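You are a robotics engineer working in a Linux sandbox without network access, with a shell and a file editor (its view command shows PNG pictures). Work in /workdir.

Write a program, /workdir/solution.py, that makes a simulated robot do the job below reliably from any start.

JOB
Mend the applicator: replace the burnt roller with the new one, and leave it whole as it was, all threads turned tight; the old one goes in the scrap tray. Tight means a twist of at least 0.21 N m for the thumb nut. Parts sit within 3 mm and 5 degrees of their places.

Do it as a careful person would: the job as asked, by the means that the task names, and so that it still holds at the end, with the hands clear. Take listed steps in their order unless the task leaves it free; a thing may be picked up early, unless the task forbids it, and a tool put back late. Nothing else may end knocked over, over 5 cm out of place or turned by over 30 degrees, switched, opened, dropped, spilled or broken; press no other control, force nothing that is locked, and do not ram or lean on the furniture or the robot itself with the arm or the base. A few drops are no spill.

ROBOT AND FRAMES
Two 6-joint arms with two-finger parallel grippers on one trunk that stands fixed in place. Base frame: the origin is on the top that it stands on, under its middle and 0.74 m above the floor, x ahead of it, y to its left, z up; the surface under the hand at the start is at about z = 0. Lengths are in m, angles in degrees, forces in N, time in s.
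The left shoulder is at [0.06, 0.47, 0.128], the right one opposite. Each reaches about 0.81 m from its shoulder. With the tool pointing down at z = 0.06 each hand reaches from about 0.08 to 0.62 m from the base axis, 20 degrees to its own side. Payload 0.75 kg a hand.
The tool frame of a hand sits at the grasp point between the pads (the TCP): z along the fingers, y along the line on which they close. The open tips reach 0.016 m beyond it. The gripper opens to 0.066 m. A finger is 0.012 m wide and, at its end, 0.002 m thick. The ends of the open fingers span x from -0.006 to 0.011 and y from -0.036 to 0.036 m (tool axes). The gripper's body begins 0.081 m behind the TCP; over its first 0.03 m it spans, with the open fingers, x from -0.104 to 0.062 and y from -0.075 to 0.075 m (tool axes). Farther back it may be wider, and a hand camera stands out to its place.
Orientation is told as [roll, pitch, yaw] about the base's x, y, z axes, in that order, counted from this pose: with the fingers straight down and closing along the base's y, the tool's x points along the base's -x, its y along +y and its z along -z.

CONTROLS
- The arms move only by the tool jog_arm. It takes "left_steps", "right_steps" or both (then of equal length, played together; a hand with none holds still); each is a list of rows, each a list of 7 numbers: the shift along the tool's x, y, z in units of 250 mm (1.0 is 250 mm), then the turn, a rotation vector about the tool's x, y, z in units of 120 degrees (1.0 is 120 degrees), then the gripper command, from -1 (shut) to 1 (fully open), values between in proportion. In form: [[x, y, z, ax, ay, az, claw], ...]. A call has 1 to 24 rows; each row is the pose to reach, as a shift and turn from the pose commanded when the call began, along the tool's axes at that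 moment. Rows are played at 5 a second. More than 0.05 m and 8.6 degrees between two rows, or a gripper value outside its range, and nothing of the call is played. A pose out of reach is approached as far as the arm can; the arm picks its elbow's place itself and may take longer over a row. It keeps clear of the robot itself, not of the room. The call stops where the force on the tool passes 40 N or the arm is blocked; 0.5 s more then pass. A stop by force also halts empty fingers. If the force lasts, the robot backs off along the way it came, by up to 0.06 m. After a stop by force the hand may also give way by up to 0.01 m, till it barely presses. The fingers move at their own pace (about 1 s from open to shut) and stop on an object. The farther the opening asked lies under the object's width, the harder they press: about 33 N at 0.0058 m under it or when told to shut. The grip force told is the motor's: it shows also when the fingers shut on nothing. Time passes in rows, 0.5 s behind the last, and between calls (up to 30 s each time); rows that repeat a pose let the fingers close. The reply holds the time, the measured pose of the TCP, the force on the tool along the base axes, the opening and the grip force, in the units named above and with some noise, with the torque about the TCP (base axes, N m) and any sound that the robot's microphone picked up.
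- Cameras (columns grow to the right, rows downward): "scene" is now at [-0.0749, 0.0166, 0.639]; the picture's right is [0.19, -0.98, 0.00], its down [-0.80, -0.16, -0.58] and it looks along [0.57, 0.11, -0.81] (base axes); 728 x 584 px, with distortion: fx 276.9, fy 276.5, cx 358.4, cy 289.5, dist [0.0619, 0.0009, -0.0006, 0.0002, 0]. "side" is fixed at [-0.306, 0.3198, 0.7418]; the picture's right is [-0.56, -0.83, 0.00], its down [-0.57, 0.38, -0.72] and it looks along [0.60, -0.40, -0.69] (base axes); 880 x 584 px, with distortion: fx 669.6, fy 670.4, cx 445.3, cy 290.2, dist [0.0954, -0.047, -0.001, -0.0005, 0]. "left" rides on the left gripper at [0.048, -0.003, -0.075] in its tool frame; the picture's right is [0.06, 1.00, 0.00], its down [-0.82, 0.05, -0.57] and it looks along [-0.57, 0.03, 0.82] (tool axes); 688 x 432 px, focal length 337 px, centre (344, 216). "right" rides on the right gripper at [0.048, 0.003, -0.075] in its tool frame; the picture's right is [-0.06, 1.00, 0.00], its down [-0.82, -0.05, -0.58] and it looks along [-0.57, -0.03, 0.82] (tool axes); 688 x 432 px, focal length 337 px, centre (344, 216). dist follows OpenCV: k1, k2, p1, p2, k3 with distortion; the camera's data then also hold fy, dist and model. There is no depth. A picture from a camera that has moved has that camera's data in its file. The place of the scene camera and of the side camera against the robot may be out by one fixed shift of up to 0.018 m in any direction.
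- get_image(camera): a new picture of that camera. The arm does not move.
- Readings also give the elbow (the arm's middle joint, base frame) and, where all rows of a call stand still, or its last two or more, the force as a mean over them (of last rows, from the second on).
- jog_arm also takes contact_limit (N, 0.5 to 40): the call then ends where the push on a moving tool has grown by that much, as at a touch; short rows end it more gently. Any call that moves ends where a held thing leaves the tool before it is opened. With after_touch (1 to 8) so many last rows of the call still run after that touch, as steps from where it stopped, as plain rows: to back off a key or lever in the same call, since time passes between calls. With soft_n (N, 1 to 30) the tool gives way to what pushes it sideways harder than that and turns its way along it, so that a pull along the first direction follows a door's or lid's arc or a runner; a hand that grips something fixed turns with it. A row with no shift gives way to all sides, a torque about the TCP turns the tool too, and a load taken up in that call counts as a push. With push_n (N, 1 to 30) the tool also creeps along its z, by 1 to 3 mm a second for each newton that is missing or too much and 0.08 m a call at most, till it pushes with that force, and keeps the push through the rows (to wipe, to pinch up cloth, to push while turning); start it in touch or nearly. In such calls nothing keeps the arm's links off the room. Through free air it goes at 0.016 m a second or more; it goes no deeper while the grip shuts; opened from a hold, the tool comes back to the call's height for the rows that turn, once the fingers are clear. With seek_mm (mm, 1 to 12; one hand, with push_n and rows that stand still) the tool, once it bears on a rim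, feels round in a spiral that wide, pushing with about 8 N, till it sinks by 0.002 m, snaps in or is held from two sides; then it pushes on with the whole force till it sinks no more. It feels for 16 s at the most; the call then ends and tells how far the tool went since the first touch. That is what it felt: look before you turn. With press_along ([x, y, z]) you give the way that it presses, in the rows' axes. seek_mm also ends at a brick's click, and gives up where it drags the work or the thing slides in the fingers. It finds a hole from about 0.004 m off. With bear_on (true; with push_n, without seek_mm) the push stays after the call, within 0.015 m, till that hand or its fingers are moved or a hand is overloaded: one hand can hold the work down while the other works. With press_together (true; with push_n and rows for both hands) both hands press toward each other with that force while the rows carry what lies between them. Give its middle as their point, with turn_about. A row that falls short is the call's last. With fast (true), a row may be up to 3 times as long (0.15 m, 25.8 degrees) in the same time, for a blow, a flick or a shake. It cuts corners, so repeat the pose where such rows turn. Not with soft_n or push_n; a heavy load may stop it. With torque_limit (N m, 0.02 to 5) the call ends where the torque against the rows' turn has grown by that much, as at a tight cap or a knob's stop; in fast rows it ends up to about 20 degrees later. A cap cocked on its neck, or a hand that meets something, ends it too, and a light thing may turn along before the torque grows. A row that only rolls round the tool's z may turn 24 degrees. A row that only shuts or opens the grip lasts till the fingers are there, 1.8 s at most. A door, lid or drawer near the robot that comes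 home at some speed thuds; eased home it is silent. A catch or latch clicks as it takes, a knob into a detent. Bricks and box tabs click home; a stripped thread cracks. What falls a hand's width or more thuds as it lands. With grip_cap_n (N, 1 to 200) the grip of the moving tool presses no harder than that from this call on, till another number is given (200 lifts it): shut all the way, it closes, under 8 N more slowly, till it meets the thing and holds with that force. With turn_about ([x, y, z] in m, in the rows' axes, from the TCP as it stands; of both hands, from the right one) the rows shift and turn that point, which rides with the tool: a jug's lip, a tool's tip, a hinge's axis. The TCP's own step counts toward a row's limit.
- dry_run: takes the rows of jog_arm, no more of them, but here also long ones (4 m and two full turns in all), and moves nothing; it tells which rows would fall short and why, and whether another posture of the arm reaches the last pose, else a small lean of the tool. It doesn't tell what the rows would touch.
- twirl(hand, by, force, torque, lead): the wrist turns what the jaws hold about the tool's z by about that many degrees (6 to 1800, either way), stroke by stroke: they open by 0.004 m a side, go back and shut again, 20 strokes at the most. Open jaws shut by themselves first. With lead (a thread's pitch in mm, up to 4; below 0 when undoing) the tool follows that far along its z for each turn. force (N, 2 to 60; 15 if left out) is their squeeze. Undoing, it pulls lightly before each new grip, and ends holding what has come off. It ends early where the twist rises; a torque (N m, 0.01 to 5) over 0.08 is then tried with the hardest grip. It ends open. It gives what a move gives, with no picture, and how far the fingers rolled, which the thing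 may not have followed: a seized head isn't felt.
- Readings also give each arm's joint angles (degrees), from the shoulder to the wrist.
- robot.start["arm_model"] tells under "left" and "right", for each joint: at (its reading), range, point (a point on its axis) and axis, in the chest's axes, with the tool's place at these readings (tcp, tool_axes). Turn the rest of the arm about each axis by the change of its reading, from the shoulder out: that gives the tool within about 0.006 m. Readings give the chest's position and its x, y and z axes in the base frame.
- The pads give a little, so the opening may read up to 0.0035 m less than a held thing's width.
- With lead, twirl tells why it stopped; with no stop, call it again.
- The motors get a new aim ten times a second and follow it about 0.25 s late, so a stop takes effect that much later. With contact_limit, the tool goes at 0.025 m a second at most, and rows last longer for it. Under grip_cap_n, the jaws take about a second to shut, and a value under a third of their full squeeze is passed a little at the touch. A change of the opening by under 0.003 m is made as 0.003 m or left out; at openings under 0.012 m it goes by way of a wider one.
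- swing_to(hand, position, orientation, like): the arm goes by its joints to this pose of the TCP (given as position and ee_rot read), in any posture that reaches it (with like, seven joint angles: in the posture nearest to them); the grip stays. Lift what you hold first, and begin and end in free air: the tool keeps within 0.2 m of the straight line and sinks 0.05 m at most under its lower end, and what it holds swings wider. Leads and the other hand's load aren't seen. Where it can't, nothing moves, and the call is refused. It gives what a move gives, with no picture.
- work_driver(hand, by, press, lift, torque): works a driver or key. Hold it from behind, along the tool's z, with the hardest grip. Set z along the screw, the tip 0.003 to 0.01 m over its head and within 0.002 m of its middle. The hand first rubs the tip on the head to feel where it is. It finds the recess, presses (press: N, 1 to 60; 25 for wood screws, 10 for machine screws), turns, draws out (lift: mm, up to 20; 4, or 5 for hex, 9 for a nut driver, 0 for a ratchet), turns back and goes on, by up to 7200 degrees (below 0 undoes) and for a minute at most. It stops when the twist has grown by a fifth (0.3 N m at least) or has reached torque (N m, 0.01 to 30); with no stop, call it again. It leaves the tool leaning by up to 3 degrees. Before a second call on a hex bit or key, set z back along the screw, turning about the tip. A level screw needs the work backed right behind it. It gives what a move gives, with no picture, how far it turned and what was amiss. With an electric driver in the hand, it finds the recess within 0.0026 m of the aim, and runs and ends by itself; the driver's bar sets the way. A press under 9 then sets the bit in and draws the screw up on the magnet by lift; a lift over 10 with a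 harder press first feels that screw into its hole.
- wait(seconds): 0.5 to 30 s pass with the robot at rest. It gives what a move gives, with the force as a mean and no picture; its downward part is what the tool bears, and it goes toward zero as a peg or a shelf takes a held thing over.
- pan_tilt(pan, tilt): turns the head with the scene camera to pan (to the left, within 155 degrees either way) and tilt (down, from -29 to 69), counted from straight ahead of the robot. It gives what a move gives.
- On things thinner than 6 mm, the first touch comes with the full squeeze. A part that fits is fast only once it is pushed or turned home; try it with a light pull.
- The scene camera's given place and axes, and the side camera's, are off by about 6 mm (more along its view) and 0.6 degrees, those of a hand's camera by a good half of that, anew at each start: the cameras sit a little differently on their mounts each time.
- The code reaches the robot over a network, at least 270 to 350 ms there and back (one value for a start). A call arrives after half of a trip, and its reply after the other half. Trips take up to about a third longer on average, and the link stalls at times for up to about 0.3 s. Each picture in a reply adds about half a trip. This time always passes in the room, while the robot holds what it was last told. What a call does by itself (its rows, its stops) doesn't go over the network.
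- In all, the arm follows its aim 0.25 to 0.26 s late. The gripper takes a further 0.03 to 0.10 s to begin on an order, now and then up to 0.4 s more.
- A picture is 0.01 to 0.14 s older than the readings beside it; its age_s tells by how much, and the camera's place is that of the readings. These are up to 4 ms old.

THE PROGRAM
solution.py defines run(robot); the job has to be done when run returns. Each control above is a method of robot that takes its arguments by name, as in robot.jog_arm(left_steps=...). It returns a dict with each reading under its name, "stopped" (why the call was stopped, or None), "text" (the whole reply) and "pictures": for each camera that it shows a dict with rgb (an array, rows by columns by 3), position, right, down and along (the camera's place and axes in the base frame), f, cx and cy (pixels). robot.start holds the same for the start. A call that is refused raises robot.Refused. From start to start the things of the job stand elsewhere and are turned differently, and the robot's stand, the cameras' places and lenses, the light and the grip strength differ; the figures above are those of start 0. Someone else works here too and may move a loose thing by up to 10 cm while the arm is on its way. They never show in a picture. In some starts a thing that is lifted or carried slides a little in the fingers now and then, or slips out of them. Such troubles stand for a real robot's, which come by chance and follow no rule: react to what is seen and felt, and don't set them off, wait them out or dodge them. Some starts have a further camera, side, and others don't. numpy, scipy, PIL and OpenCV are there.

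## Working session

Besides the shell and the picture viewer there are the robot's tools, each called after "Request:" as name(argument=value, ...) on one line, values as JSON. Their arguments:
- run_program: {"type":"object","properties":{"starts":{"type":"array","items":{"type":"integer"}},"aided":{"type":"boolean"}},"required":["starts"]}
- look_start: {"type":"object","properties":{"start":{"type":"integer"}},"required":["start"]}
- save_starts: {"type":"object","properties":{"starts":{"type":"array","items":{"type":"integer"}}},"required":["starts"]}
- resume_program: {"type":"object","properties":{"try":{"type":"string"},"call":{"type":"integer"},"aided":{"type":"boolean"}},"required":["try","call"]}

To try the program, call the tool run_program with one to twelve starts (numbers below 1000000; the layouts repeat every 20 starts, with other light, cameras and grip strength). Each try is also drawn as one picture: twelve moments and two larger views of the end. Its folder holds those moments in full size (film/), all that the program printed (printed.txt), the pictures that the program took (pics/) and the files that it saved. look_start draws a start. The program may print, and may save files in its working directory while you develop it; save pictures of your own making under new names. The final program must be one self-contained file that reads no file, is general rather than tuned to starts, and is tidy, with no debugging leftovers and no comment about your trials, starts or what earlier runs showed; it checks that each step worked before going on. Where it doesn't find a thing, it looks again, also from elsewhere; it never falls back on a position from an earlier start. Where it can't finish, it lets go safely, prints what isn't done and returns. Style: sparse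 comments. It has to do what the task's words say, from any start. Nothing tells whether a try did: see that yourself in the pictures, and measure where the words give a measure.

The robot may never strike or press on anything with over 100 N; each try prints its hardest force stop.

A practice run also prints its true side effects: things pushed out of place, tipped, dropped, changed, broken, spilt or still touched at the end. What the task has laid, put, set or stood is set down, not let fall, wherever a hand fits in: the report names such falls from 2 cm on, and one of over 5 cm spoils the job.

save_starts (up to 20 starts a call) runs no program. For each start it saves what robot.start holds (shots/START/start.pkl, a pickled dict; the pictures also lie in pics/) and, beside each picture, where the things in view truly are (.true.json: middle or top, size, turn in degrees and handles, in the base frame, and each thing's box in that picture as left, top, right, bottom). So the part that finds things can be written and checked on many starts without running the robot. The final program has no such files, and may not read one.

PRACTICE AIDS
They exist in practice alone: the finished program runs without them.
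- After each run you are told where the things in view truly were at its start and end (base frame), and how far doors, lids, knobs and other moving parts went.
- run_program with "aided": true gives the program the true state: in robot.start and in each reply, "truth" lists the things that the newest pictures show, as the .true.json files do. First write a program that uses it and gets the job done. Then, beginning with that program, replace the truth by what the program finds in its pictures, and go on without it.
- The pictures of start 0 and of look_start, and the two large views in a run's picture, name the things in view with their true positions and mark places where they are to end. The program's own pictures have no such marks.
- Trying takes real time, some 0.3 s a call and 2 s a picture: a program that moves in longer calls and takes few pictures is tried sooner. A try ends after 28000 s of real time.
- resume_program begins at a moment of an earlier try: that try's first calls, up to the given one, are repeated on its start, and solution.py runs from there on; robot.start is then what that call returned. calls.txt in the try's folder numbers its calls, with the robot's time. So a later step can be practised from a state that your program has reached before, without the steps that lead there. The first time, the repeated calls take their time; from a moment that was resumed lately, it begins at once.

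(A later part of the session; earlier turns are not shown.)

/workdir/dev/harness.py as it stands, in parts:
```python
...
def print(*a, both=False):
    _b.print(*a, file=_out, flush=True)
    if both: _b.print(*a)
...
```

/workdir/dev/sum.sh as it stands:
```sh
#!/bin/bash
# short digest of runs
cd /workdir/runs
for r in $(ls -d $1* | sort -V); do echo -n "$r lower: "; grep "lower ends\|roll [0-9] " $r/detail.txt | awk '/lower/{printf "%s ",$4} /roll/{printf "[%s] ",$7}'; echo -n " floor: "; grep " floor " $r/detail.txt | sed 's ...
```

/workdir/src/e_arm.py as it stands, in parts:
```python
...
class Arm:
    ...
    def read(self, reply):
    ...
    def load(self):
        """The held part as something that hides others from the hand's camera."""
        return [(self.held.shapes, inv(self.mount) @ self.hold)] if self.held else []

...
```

```bash
cd /workdir; dev/sum.sh 019; cd runs; echo; awk '/mount bridge/{f=1} f' 019_start9/detail.txt | grep -v "^==" | head -44 | cut -c1-215; echo; grep -B3 -A6 "^!! #197" 019_start1/detail.txt | cut -c1-200; grep -A9 "== .* search" 019_start1/detail.txt | grep find | cut -c1-200
```

```text
019_start1 lower: -1.5 -1.2 1.4 -0.8 -1.1 -2.8 [0.01] [0.25] [0.26] [0.16] [0.12] [0.15] [0.24] [0.29] [0.33] [0.30] [0.38]  floor: 96:0.98 0:0.0) 83:0.98 
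019_start2 lower: -0.8 -0.4 1.2 -0.3 -0.3 3.7 -1.8 [0.03] [0.37]  floor: 92:0.98 14:0.0) 65:0.98 
019_start6 lower: -1.1 0.8 1.9 0.7 26.4 26.5 25.5 0.4 3.7 -0.9 [-0.00] [0.26] [0.18] [0.12] [0.21] [0.22] [0.27] [0.36]  floor: 88:0.98 0:0.0) 63:0.98 
019_start8 lower: -0.1 1.4 2.3 -0.3 23.1 25.6 24.8 -0.1 4.0 4.8 -1.0 [0.03] [0.34] [0.51]  floor: 88:0.98 0:0.0) 86:0.98 
019_start9 lower: -0.2 -0.7 1.4 -0.2 25.4 25.7 25.6 25.6 25.8 26.2 112.1  floor: 92:0.98 0:0.0) 85:0.98 
019_start13 lower: -0.2 0.1 1.1 -0.4 -0.6 -1.8 [-0.01] [0.33]  floor: 96:0.98 0:0.0) 61:0.98 

  plan bridge ('right', 'tilt 0', '[260.3 -302.6 16.7 | yaw -119.4 lean 0.1]', '[227.5 -84.7 104.7 | yaw -90.8 lean 0.1]')
   #192 left to [150.0 280.0 260.0 | yaw 135.0 lean 0.0] miss [ 0.3 -1.   1.7 -0.5 -0.5  0.2] F [5.9, -9.1, 5.2] w 55.8
   #193 right to [260.4 -302.6 106.7 | yaw -119.4 lean 0.1] miss [-1.   0.3  0.8 -0.  -0.3 -0.3] F [0.8, 2.8, 6.0] w 65.6
  #194 spot bridge q 0.86 n 110 x [ 1.2 -6.3 -1.  -0.1  0.1 -1.3] [263.7 -305.0 -2.3 | yaw -30.7 lean 0.2] [-0.53  0.21  0.61] true [0.273, -0.299] z [0.0, 0.012] yaw -120.0 tilt 0
   #195 right to [261.6 -308.7 70.7 | yaw -120.7 lean 0.2] miss [ 0.7 -0.5  0.8 -0.1  0.   0.4] F [1.6, 1.9, 6.8] w 65.6
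  #196 find bridge q 0.48 n 109 x [-2.4  1.7 -1.3 -0.1 -0.  -5.3] [202.8 -296.6 -1.3 | yaw 144.7 lean 0.1] [ 203. -297.    5.] true [0.24, -0.251] z [0.0, 0.012] yaw -124.0 tilt 0
  #196 spot bridge q 0.48 n 109 x [-2.4  1.7 -1.3 -0.1 -0.  -5.3] [202.8 -296.6 -1.3 | yaw 144.7 lean 0.1] [-0.13  0.19  0.58] true [0.24, -0.251] z [0.0, 0.012] yaw -124.0 tilt 0
!! #196 Trouble in take: the bridge lies elsewhere now
Setback: the bridge lies elsewhere now.
   #197 right to [262.3 -309.2 121.5 | yaw -120.3 lean 0.3] miss [ 0.7 -0.1 -1.2 -0.1  0.3  0.3] F [0.3, 0.7, -8.4] w 65.6
  plan bridge ('right', 'tilt 0', '[210.6 -285.6 16.7 | yaw -125.3 lean 0.1]', '[227.3 -93.7 104.7 | yaw 89.2 lean 0.1]')
   #199 right to [210.5 -285.5 106.7 | yaw -125.3 lean 0.1] miss [ 1.5  0.3 -1.  -0.2  0.4 -0.2] F [8.9, 8.2, 1.5] w 65.6
  #200 spot bridge q 0.49 n 93 x [ 1.4 -1.7 -0.9 -0.   0.   0.4] [204.2 -298.4 -2.2 | yaw 145.1 lean 0.1] [-0.5   0.21  0.61] true [0.24, -0.251] z [0.0, 0.012] yaw -124.0 tilt 0
   #201 right to [211.9 -287.2 70.8 | yaw -124.9 lean 0.1] miss [-0.2  0.8  0.3  0.5 -0.2 -0.3] F [-1.0, 2.0, 6.7] w 65.6
  #202 spot bridge q 0.51 n 115 x [ 0.4  1.6 -0.2  0.  -0.   0.1] [204.6 -296.8 -2.4 | yaw 145.2 lean 0.1] [-0.48  0.21  0.6 ] true [0.24, -0.251] z [0.0, 0.012] yaw -124.0 tilt 0
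   #204 right to [212.3 -285.7 50.6 | yaw -124.8 lean 0.1] miss [ 1.3  0.1  0.4 -0.  -0.3  0.2] F [2.3, 0.2, 7.6] w 45.6
   #205 right to [212.3 -285.7 27.6 | yaw -124.8 lean 0.1] miss [-0.  -0.1  0.2 -0.1 -0.   0.1] F [1.9, 0.3, 6.6] w 45.6
   #206 right to [212.3 -285.7 15.6 | yaw -124.8 lean 0.1] miss [-0.1 -0.2 -0.3 -0.1  0.1  0. ] F [2.2, 3.2, 6.1] w 45.6
   #207 right grip w 25.8 F 32.7 at [211.8 -285.8 15.2 | yaw -124.7 lean 0.3]
   #208 right to [211.8 -285.8 75.2 | yaw -124.7 lean 0.3] miss [-0.9 -2.  -2.2 -0.6  0.4 -0.3] F [1.2, 0.9, -11.7] w 25.8
  #209 hold bridge q 0.37 n 169 x [ 3.1 -0.3 -1.3  0.  -0.  -0.4]  in tool [16.1 -0.4 16.3] [ 0.005  0.003 -1.   ] true [0.238, -0.253] z [0.057, 0.07] yaw -124.0 tilt 1 is [201.8 -301.5 56.9 | yaw 145.4 lean 0.7]
   #211 right to [255.5 -97.0 149.0 | yaw 88.8 lean 0.4] miss [ 0.7 -1.2 -2.1 -0.3  0.3  0.2] F [-6.7, -13.7, -7.1] w 25.8
  #212 hold bridge q 0.39 n 165 x [ 1.   0.6 -1.  -0.   0.   1. ]  in tool [17.1  0.4 15.3] [ 0.004  0.004 -1.   ] true [0.259, -0.128] z [0.131, 0.144] yaw 90.0 tilt 1 is [256.9 -81.0 131.7 | yaw -1.6 lean 0.4]
  #212 sight right q 0.49 n 203 x [-0.3  0.3 -0.2 -0.4 -0.4  0. ] [228.9 -45.2 -0.1 | yaw -0.9 lean 0.4] [ 0.2 -0.2 -0.1 -0.3 -0.3  0. ]
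   #213 right to [227.4 -96.9 146.3 | yaw 89.8 lean 0.5] miss [ 0.7 -0.3 -2.7 -0.3  0.4 -0.3] F [7.2, 16.5, -0.6] w 25.8
   #214 right to [227.4 -96.9 139.3 | yaw 89.8 lean 0.5] miss [ 0.4  0.  -0.7  0.   0.2 -0.2] F [6.4, 16.2, 0.0] w 25.8
   #215 right to [227.4 -96.9 132.3 | yaw 89.8 lean 0.5] miss [-0.1 -0.1  0.2  0.2 -0.1  0.1] F [1.6, 2.6, 5.1] w 25.8
   #216 right to [227.4 -96.9 129.3 | yaw 89.8 lean 0.5] miss [-0.2 -0.1 -0.   0.1 -0.1  0.1] F [1.3, 1.6, 3.8] w 25.8
   #217 right to [227.4 -96.9 126.3 | yaw 89.8 lean 0.5] miss [-0.2  0.1  1.5  0.2 -0.1  0.1] F [-2.5, -2.8, 5.9] w 25.8
   #218 right to [227.4 -96.9 123.3 | yaw 89.8 lean 0.5] miss [-0.2  0.1  4.5  0.2 -0.1  0. ] F [0.2, -0.4, 9.6] w 25.8
   #219 right to [227.4 -96.9 120.3 | yaw 89.8 lean 0.5] miss [-0.1  0.8  7.4  0.4 -0.2 -0. ] F [1.3, 5.2, 17.6] w 25.8
  #219 lower ends 25.4 above
   #220 right to [227.3 -96.1 148.3 | yaw 89.7 lean 0.7] miss [ 0.  -0.8 -2.  -0.4  0.   0. ] F [0.2, 1.0, -11.0] w 25.8
   #221 right to [255.4 -97.0 148.5 | yaw 89.8 lean 0.5] miss [-1.3 -0.3 -0.1 -0.1 -0.   0.2] F [-7.4, -14.4, -8.3] w 25.8
  #222 hold bridge q 0.40 n 163 x [ 0.1  0.2 -0.2 -0.   0.1  0.4]  in tool [17.2  0.7 15.1] [ 0.003  0.004 -1.   ] true [0.257, -0.127] z [0.132, 0.145] yaw 91.0 tilt 0 is [254.9 -80.1 133.3 | yaw -1.2 lean 0.4]
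  #222 sight right q 0.51 n 198 x [-0.3  0.2 -0.1 -0.3 -0.3 -0. ] [228.9 -45.0 -0.2 | yaw -0.9 lean 0.3] [ 0.  -0.1 -0.2 -0.2 -0.2 -0. ]
   #223 right to [227.3 -96.9 146.1 | yaw 90.2 lean 0.4] miss [ 0.3 -0.  -2.1 -0.3  0.  -0.1] F [5.1, 12.1, -2.0] w 25.8
   #224 right to [227.3 -96.9 139.1 | yaw 90.2 lean 0.4] miss [-0.4  0.4  0.9  0.   0.1  0.3] F [6.6, 15.2, 0.3] w 25.8
   #225 right to [227.3 -96.9 132.1 | yaw 90.2 lean 0.4] miss [ 0.2  0.8  0.7  0.2 -0.1  0.1] F [1.3, 3.2, 4.3] w 25.8
   #226 right to [227.3 -96.9 146.1 | yaw 90.2 lean 0.4] miss [-0.6  0.3 -2.2 -0.2  0.1  0.1] F [-0.1, -0.2, -11.3] w 25.8
   #227 right to [227.3 -96.9 139.1 | yaw 90.2 lean 0.4] miss [ 0.  -0.4  0.7 -0.  -0.1 -0.2] F [-0.4, 3.1, 4.3] w 25.8
   #228 right to [227.3 -96.9 132.1 | yaw 90.2 lean 0.4] miss [ 0.1 -0.1  0.3  0.1  0.   0.2] F [0.7, 3.6, 3.3] w 25.8
   #229 right to [227.3 -96.9 129.1 | yaw 90.2 lean 0.4] miss [ 0.2 -0.1 -0.5 -0.   0.  -0.1] F [1.6, 3.7, 3.0] w 25.8
   #230 right to [227.3 -96.9 126.1 | yaw 90.2 lean 0.4] miss [ 0.5 -0.3  1.7 -0.  -0.2 -0.2] F [4.7, 7.9, 14.0] w 25.8

  #195 spot bridge q 0.81 n 121 x [ 3.8  3.   1.5  0.  -0.  -0. ] [235.4 -355.8 -0.1 | yaw -30.0 lean 0.4] [-0.44  0.19  0.58] true [0.24, -0.354] z [0.0, 0.012] yaw -120.0 tilt 0
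   #196 right to [233.3 -359.2 72.9 | yaw -120.0 lean 0.4] miss [ 1.9  1.1  1.7  0.2 -0.4 -0.2] F [1.2, -0.9, 6.9] w 65.9
  #197 find bridge: none
!! #197 Trouble in spot: the bridge is not where it was
Setback: the bridge is not where it was.
== #197 t=384 recover 
   #198 right to [235.2 -358.1 124.6 | yaw -120.2 lean 0.2] miss [ 1.7 -0.2 -0.7  0.1 -0.4 -0.3] F [0.8, 1.3, -8.0] w 65.9
== #198 t=389 search bridge
== #198 t=389 look_for bridge
   #200 right to [218.6 -366.7 190.0 | yaw -146.9 lean 0.0] miss [ 1.3 -0.9  1.4  0.3 -0.4 -0.1] F [0.6, 1.5, -7.2] w 65.9
--
== #342 t=670 leave 
   #343 left to [150.0 279.8 260.0 | yaw 135.0 lean 0.0] miss [-1.3  2.3 -0.8 -0.  -0.1  0.1] F [2.6, -1.7, -6.6] w 65.6
Done.
!! #197 Trouble in spot: the bridge is not where it was
calls 343 pictures 47 cpu 32 time 673.9
  #201 find bridge q 0.82 n 137 x [ 1.5 -0.6 -0.2 -0.1  0.1 -3.6] [213.8 -303.5 -0.2 | yaw -33.6 lean 0.1] [ 214. -303.    6.] true [0.218, -0.302] z [0.0, 0.012] yaw -124.0 tilt 0
  #204 find bridge q 0.70 n 198 x [ 0.6  0.3 -0.4  0.  -0.1 -3.4] [213.8 -303.1 -0.4 | yaw -33.4 lean 0.1] [ 214. -303.    6.] true [0.218, -0.302] z [0.0, 0.012] yaw -124.0 tilt 0
  #336 find scrap tray q 0.80 n 135 x [ 1.4 -1.1 -2.1 -0.2 -0.   2.2] [196.3 189.9 -2.1 | yaw 98.2 lean 0.2] [196. 190.  -2.] true [0.198, 0.196] z [0.0, 0.03] yaw -82.0 tilt 0
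  #339 find burnt roller q 0.62 n 127 x [-0.5  0.9  4.4  0.1  0.1 -0. ] [198.5 190.7 5.4 | yaw -0.0 lean 0.1] [199. 191.  31.] true [0.202, 0.195] z [0.004, 0.056] yaw -52.0 tilt 0
  #342 find burnt roller q 0.66 n 193 x [-1.9  2.7  5.1 -0.1  0.  -0. ] [197.9 190.1 6.1 | yaw -0.0 lean 0.1] [198. 190.  32.] true [0.202, 0.195] z [0.004, 0.056] yaw -52.0 tilt 0
```

```bash
cd /workdir/runs; for r in 017* 018* 019*; do if grep -q "roll [0-9] " $r/detail.txt; then python3 - $r <<'E'
import sys,re,pickle
r=sys.argv[1]; T=open(r+'/detail.txt').read()
y=re.findall(r'on_pins thumb nut.*z \[([\d.]+),.*yaw ([-\d.]+)',T)
D=pickle.load(open(r+'/log.pkl','rb'))['log']
last=[[t for t in x[2].get('truth') or [] if t['name']=='thumb nut'] for x in D]
last=[t[0]['yaw'] for t in last if t]
tw=re.findall(r'roll [\d.]+ q7 ([-\d.]+) twist ([-\d.]+)',T)
print(r,' '.join('%s/%s'%(z[2:],a) for z,a in y),'end',last[-1],'| run-down',tw[[i for i,t in enumerate(re.findall(r'roll ([\d.]+) q7',T)) if float(t)>100][-1]],'n',len(re.findall(r'roll [12] q7',T)))
E
fi; done; python3 - <<'E'
import pickle
D=pickle.load(open('019_start1/log.pkl','rb'))['log']
print([t for t in D[-30][2].get('truth') or []][:9] or [x[2]['truth'] for x in D if x[2].get('truth')][-8])
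E
```

```text
017_start0 099/-90.0 107/15.0 107/15.0 107/15.0 099/-3.0 end -6.0 | run-down ('108.3', '-0.11') n 10
017_start16 099/-90.0 107/15.0 107/13.0 107/13.0 099/8.0 end 8.0 | run-down ('102.3', '-0.11') n 2
017_start3 099/-90.0 107/24.0 107/24.0 107/24.0 099/21.0 end 21.0 | run-down ('102.3', '-0.09') n 1
017_start5 099/-90.0 107/17.0 107/16.0 107/16.0 099/12.0 end 12.0 | run-down ('-101.1', '-0.16') n 1
018_start10 099/-90.0 107/21.0 107/16.0 107/16.0 099/14.0 end 13.0 | run-down ('103.7', '-0.12') n 1
018_start11 099/-90.0 107/18.0 107/16.0 107/16.0 099/14.0 end 14.0 | run-down ('97.5', '-0.22') n 1
018_start14 099/-90.0 107/5.0 107/12.0 107/12.0 099/9.0 end 8.0 | run-down ('95.1', '-0.23') n 2
018_start7 099/-90.0 107/-4.0 107/-8.0 107/-8.0 099/-13.0 end -13.0 | run-down ('98.0', '-0.12') n 1
019_start1 099/-90.0 107/14.0 107/13.0 107/13.0 099/-3.0 end -6.0 | run-down ('108.7', '-0.18') n 10
019_start13 099/-90.0 107/16.0 107/15.0 107/15.0 099/11.0 end 11.0 | run-down ('97.1', '-0.15') n 1
019_start2 099/-90.0 107/13.0 107/14.0 107/14.0 099/10.0 end 10.0 | run-down ('101.2', '-0.10') n 1
019_start6 099/-90.0 107/17.0 107/1.0 107/1.0 099/-1.0 end -2.0 | run-down ('109.7', '-0.22') n 7
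019_start8 099/-90.0 107/19.0 107/17.0 107/17.0 099/12.0 end 11.0 | run-down ('90.1', '-0.25') n 2
[{'name': 'new roller', 'centre': [0.28, -0.04, 0.06], 'size': [0.036, 0.036, 0.052], 'yaw': 69.0, 'tilt': 0, 'foot_top_z': [0.034, 0.086]}, {'name': 'bearing bridge', 'centre': [0.28, -0.075, 0.093], 'size': [0.098, 0.026, 0.012], 'yaw': -90.0, 'tilt': 0, 'foot_top_z': [0.087, 0.099]}, {'name': 'thumb nut', 'centre': [0.28, -0.086, 0.109], 'size': [0.032, 0.032, 0.02], 'yaw': -3.0, 'tilt': 0, 'foot_top_z': [0.099, 0.119]}, {'name': 'burnt roller', 'centre': [0.202, 0.195, 0.03], 'size': [0.036, 0.036, 0.052], 'yaw': -52.0, 'tilt': 0, 'foot_top_z': [0.004, 0.056]}, {'name': 'scrap tray', 'top': [0.198, 0.196, 0.004], 'size': [0.124, 0.104], 'yaw': -82.0}, {'name': 'applicator leaflet', 'centre': [0.455, -0.173, 0.133], 'size': [0.42, 0.193, 0.265], 'yaw': -93.0, 'tilt': 0, 'foot_top_z': [0.0, 0.265]}, {'name': 'scrap tray', 'centre': [0.198, 0.196, 0.015], 'size': [0.13, 0.11, 0.03], 'yaw': -82.0, 'tilt': 0, 'foot_top_z': [0.0, 0.03]}]
```

```bash
cd /workdir && ls && ls dev src runs | head -120 && wc -l src/*.py
```

```text
dev
pics
runs
shots
solution.py
src
start0
dev:
Ts.pkl
ba.py
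ba1.py
band.py
base0.py
bias.py
bias2.py
bias3.py
build.sh
cases.pkl
dbg.py
exp1.py
exp2.py
exp3.py
fing.pkl
fing.py
fing2.pkl
fing2.py
fr.py
harness.py
jo.py
kin.py
lib.py
m.png
m0.png
m1.png
mont.py
mv.py
par.pkl
scan.py
src_v1
src_v2
st.py
sub.py
sum.sh
t_dims.py
t_ik.py
t_mount.py
t_plan.py
t_scene.py
t_table.py
t_tint.py
views.pkl
vis0.py

runs:
002_start0
003_start0
004_start12
004_start2
004_start4
005_start2
006_start12
006_start2
006_start8
007_start0
008_start0
009_start0
009_start2
009_start8
010_start2
011_start2
012_start2
013_start2
014_start2
014_start8
015_start16
015_start2
015_start4
016_start0
017_start0
017_start16
017_start3
017_start5
018_start1
018_start10
018_start11
018_start13
018_start14
018_start6
018_start7
018_start9
019_start1
019_start13
019_start2
019_start6
019_start8
019_start9

src:
a_geom.py
b_shapes.py
c_models.py
d_vision.py
e_arm.py
f_world.py
g_hands.py
h_job.py
  100 src/a_geom.py
  117 src/b_shapes.py
   49 src/c_models.py
  243 src/d_vision.py
  272 src/e_arm.py
  188 src/f_world.py
  348 src/g_hands.py
  259 src/h_job.py
 1576 total
```

```bash
cd /workdir && cat src/a_geom.py src/b_shapes.py src/c_models.py
```

```text
"""Replace the burnt roller of the glue applicator.

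The head camera finds things roughly. The hand cameras fit outline models to the applicator and its parts,
which also calibrates each arm. Shapes are given in mm, poses in m, angles in degrees.
"""
from contextlib import suppress
from itertools import islice, product

import cv2
import numpy as np
from numpy.linalg import inv, norm
from scipy.spatial.transform import Rotation

MM = 1e-3
UP = np.array([0., 0., 1.])
FINGERS_DOWN = np.diag([-1., 1., -1.])


class Trouble(Exception):
    """A step that did not work."""


# ---------------------------------------------------------------- poses

def pose(R=None, p=(0, 0, 0)):
    T = np.eye(4)
    if R is not None:
        T[:3, :3] = R
    T[:3, 3] = p
    return T


def turn(vector):
    return Rotation.from_rotvec(vector, degrees=True).as_matrix()


def turn_of(R):
    return Rotation.from_matrix(R[:3, :3]).as_rotvec(degrees=True)


def apply(T, points):
    return np.asarray(points) @ T[:3, :3].T + T[:3, 3]


def unit(v):
    return v / np.maximum(norm(v, axis=-1, keepdims=True), 1e-12)


def standing(x, y, z=0., yaw=0.):
    return pose(turn(UP * yaw), (x, y, z))


def facing(x, y, z, yaw):
    """A tool with the fingers down and its camera looking toward yaw."""
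    return standing(x, y, z, yaw) @ pose(FINGERS_DOWN)


def raised(T, height):
    return pose(None, UP * height) @ T


def yaw_of(T):
    return np.degrees(np.arctan2(T[1, 0], T[0, 0]))


def levelled(T, z=0.):
    return standing(*T[:2, 3], z, yaw_of(T))


def lean_of(T):
    return np.degrees(np.arccos(np.clip(T[2, 2], -1, 1)))


def tilt_of(tool):
    return lean_of(tool @ pose(FINGERS_DOWN))


def wrap(angle, period=360):
    return (angle + period / 2) % period - period / 2


def gap(A, B):
    """Shift (mm) and turn that lead from pose A to pose B, in the outer frame."""
    return np.r_[(B[:3, 3] - A[:3, 3]) / MM, turn_of(B[:3, :3] @ A[:3, :3].T)]


def between(A, B, share):
    d = gap(A, B) * share
    return pose(turn(d[3:]) @ A[:3, :3], A[:3, 3] + d[:3] * MM)


def nudge(x, pivot):
    R = turn(x[3:])
    return pose(R, x[:3] * MM + pivot - R @ pivot)


def squared_up(columns):
    u, _, vt = np.linalg.svd(np.column_stack(columns))
    return u @ vt


# ---------------------------------------------------------------- shapes

def segment(p, q, step):
    n = int(max(2, norm(q - p) / step))
    return p + (np.arange(n) + 0.5)[:, None] / n * (q - p), np.tile(unit(q - p), (n, 1))


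class Lines:
    def __init__(self, *corners):
        self.corners = np.array(corners, float) * MM

    def edges(self, eye, step):
        return [segment(p, q, step) for p, q in zip(self.corners, self.corners[1:])]

    def hides(self, points, eye):
        return np.zeros(len(points), bool)

    def distance(self, points):
        return np.ones(len(points))


class Ring(Lines):
    """A circle drawn on a level face that looks up (facing 1) or down (facing -1)."""

    def __init__(self, x, y, z, r, facing=1):
        self.middle, self.r, self.facing = np.array([x, y, z]) * MM, r * MM, facing

    def edges(self, eye, step):
        if (eye[2] - self.middle[2]) * self.facing < 0:
            return []
        a = np.linspace(0, 2 * np.pi, int(max(10, 2 * np.pi * self.r / step)), endpoint=False)
        out = np.column_stack([np.cos(a), np.sin(a), 0 * a])
        return [(self.middle + self.r * out, np.cross(UP, out))]


class Box:
    def __init__(self, x, y, z, drawn=True):
        self.lo, self.hi = np.array([x, y, z], float).T * MM
        self.drawn = drawn

    def edges(self, eye, step):
        ends, facing = np.array([self.lo, self.hi]), np.array([eye < self.lo, eye > self.hi])
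        found = []
        for a, b in ((0, 1), (1, 2), (2, 0)) if self.drawn else ():
            for i, j in ((0, 0), (0, 1), (1, 0), (1, 1)):
                if facing[i, a] or facing[j, b]:
                    line = ends.copy()
                    line[:, a], line[:, b] = ends[i, a], ends[j, b]
                    found.append(segment(*line, step))
        return found

    def hides(self, points, eye):
        d = eye - points + 1e-12
        a, b = (self.lo + 2e-4 - points) / d, (self.hi - 2e-4 - points) / d
        near, far = np.minimum(a, b).max(1), np.maximum(a, b).min(1)
        return (near < far) & (far > 0) & (near < 1)

    def distance(self, points):
        d = np.maximum(self.lo - points, points - self.hi)
        return norm(np.maximum(d, 0), axis=1) + np.minimum(d.max(1), 0)


class Cylinder:
    def __init__(self, x, y, z, r, drawn=True):
        self.xy, self.z, self.r = np.array([x, y]) * MM, np.array(z) * MM, r * MM
        self.rims = [Ring(x, y, level, r, facing=0) for level in z]
        self.drawn = drawn

    def edges(self, eye, step):
        if not self.drawn:
            return []
        found = [edge for rim in self.rims for edge in rim.edges(eye, step)]
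        d = eye[:2] - self.xy
        if norm(d) > 1.05 * self.r:
            for a in np.arctan2(d[1], d[0]) + np.array([-1, 1]) * np.arccos(self.r / norm(d)):
                xy = self.xy + self.r * np.array([np.cos(a), np.sin(a)])
                found.append(segment(np.r_[xy, self.z[0]], np.r_[xy, self.z[1]], step))
        return found

    def hides(self, points, eye):
        d = eye - points + 1e-12
        a, b = (self.z[0] + 1e-4 - points[:, 2]) / d[:, 2], (self.z[1] - 1e-4 - points[:, 2]) / d[:, 2]
        near, far = np.maximum(np.minimum(a, b), 0), np.minimum(np.maximum(a, b), 1)
        o, d = points[:, :2] - self.xy, d[:, :2]
        t = np.clip(-(o * d).sum(1) / (d * d).sum(1), near, far)
        return (near < far) & (norm(o + t[:, None] * d, axis=1) < self.r - 1e-4)

    def distance(self, points):
        d = np.column_stack([norm(points[:, :2] - self.xy, axis=1) - self.r,
                             np.maximum(self.z[0] - points[:, 2], points[:, 2] - self.z[1])])
        return norm(np.maximum(d, 0), axis=1) + np.minimum(d.max(1), 0)



class Placed:
    """A shape set somewhere in another frame."""

    def __init__(self, shape, T):
        self.shape, self.T, self.back = shape, T, inv(T)

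    def edges(self, eye, step):
        return [(apply(self.T, p), d @ self.T[:3, :3].T) for p, d in self.shape.edges(apply(self.back, eye), step)]

    def hides(self, points, eye):
        return self.shape.hides(apply(self.back, points), apply(self.back, eye))

    def distance(self, points):
        return self.shape.distance(apply(self.back, points))


def placed(shapes, T):
    return [Placed(shape, T) for shape in shapes]


def distance(shapes, points):
    return np.min([shape.distance(points) for shape in shapes], axis=0)

# The applicator's frame: on the table under the roller's shaft, y toward the glue pot.
MACHINE = [
    Box((-60, 60), (-110.4, 149.4), (0, 7), drawn=False),
    Lines((-60, -110.4, 7), (60, -110.4, 7), (60, 149.4, 7), (-60, 149.4, 7), (-60, -110.4, 7)),
    Box((-35.6, 35.6), (-87.8, 121.3), (7, 29.6)),
    Box((-13.3, 13.3), (-84, -34.5), (30, 87)),
    Box((-10.8, 10.8), (22.3, 49.4), (30, 38)),
    Cylinder(0, 84.2, (30, 74), 32.9),
    Cylinder(0, 84.2, (74, 76.5), 35.8, drawn=False), Ring(0, 84.2, 76.8, 36.1),
    Cylinder(0, 84.2, (77, 91.7), 5.7, drawn=False), Ring(0, 84.2, 91.7, 5.9),
    *[Ring(x, y, 10, r) for x in (-48, 48) for y in (-98.5, 138) for r in (2.7, 6)],
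    Cylinder(0, 0, (34, 95), 5), Ring(0, 0, 98, 3.65), Ring(0, 0, 34, 12),
    Cylinder(0, -46, (87, 110), 3.7), Ring(0, -46, 113, 3),
    Cylinder(0, -74, (87, 94), 3), Ring(0, -74, 97, 2),
]
ROLLER = [Cylinder(0, 0, (0.8, 51.2), 18), Ring(0, 0, 52, 17.2), Ring(0, 0, 52, 6.2), Ring(0, 0, 51.25, 5.4),
          Ring(0, 0, 0, 6.2, -1)]
BRIDGE = [Box((-12.8, 12.8), (-49, 49), (0, 12)),
          *[Ring(0, y, z, r, facing) for y, r in ((35, 5.5), (-11, 4.6), (-39, 3.6)) for z, facing in ((12, 1), (0, -1))]]
NUT = [Cylinder(0, 0, (6, 20), 15.2), Cylinder(0, 0, (0, 6), 8.6), Ring(0, 0, 20, 4.25), Ring(0, 0, 0, 4.25, -1)]
TRAY = [Lines(*[(x * 64.5, y * 54.5, 30) for x, y in ((-1, -1), (1, -1), (1, 1), (-1, 1), (-1, -1))]),
        Lines(*[(x * 64.5, y * 54.5, 0) for x, y in ((-1, -1), (1, -1), (1, 1), (-1, 1), (-1, -1))]),
        *[Box((x - 1.5, x + 1.5), (-54.5, 54.5), (0, 30), drawn=False) for x in (-63, 63)],
        *[Box((-64.5, 64.5), (y - 1.5, y + 1.5), (0, 30), drawn=False) for y in (-53, 53)],
        Box((-64.5, 64.5), (-54.5, 54.5), (0, 4), drawn=False)]
LEAFLET = [Lines((-210, 0, 0), (210, 0, 0), (210, 152, 265), (-210, 152, 265), (-210, 0, 0)),
           Placed(Box((-210, 210), (1, 90), (0, 305), drawn=False), pose(turn((-29.8, 0, 0))))]
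STAND = [Cylinder(0, 0, (0, 45), 48), Cylinder(0, 0, (45, 100), 38),
         Placed(Cylinder(0, 0, (0, 450), 24), pose(turn((0, -18, 0)), (0, 0, 0.09))),
         Cylinder(60, 470, (0, 30), 115), Cylinder(60, -470, (0, 30), 115),
         Cylinder(60, 470, (0, 180), 65), Cylinder(60, -470, (0, 180), 65)]

# Outline of a finger as its hand camera sees it: tool x, distance outward from the pad, tool z.
FINGER = np.array([(15.25, 14.9, -15), (9.4, 1.85, 14.8), (9.4, 0.1, 14.8), (-0.3, 0.05, 14.8), (-18.6, 5.1, -35)])


def hand_points(width):
    """Points on the hand's surface in the tool's frame, and the room that each needs."""
    fingers = [(x, side * (width / 2 / MM + out), z) for side in (-1, 1)
               for z, back, front, thick in ((16, 0, 9.4, 2), (8, -3, 11, 5), (0, -6, 12, 8.5), (-15, -11, 15, 15),
                                             (-35, -19, 19, 22), (-60, -22, 22, 30))
               for x in (back, front) for out in (0, thick)]
    rail = [(x, y, z) for x in (-30, 30) for y in range(-75, 76, 25) for z in (-81, -111)]
    camera = [(x, y, z) for x in (36, 62) for y in (-15, 15) for z in (-62, -100)]
    bracket = [(x, y, z) for x in (-55, -80, -104) for y in (-30, 30) for z in (-100, -145)]
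    wrist = [(x, y, z) for x in (-35, 35) for y in (-35, 35) for z in (-150, -220)]
    points = np.array(fingers + rail + camera + bracket + wrist) * MM
    return points, np.interp(points[:, 2], [-0.06, 0], [0.008, 0.001])
```

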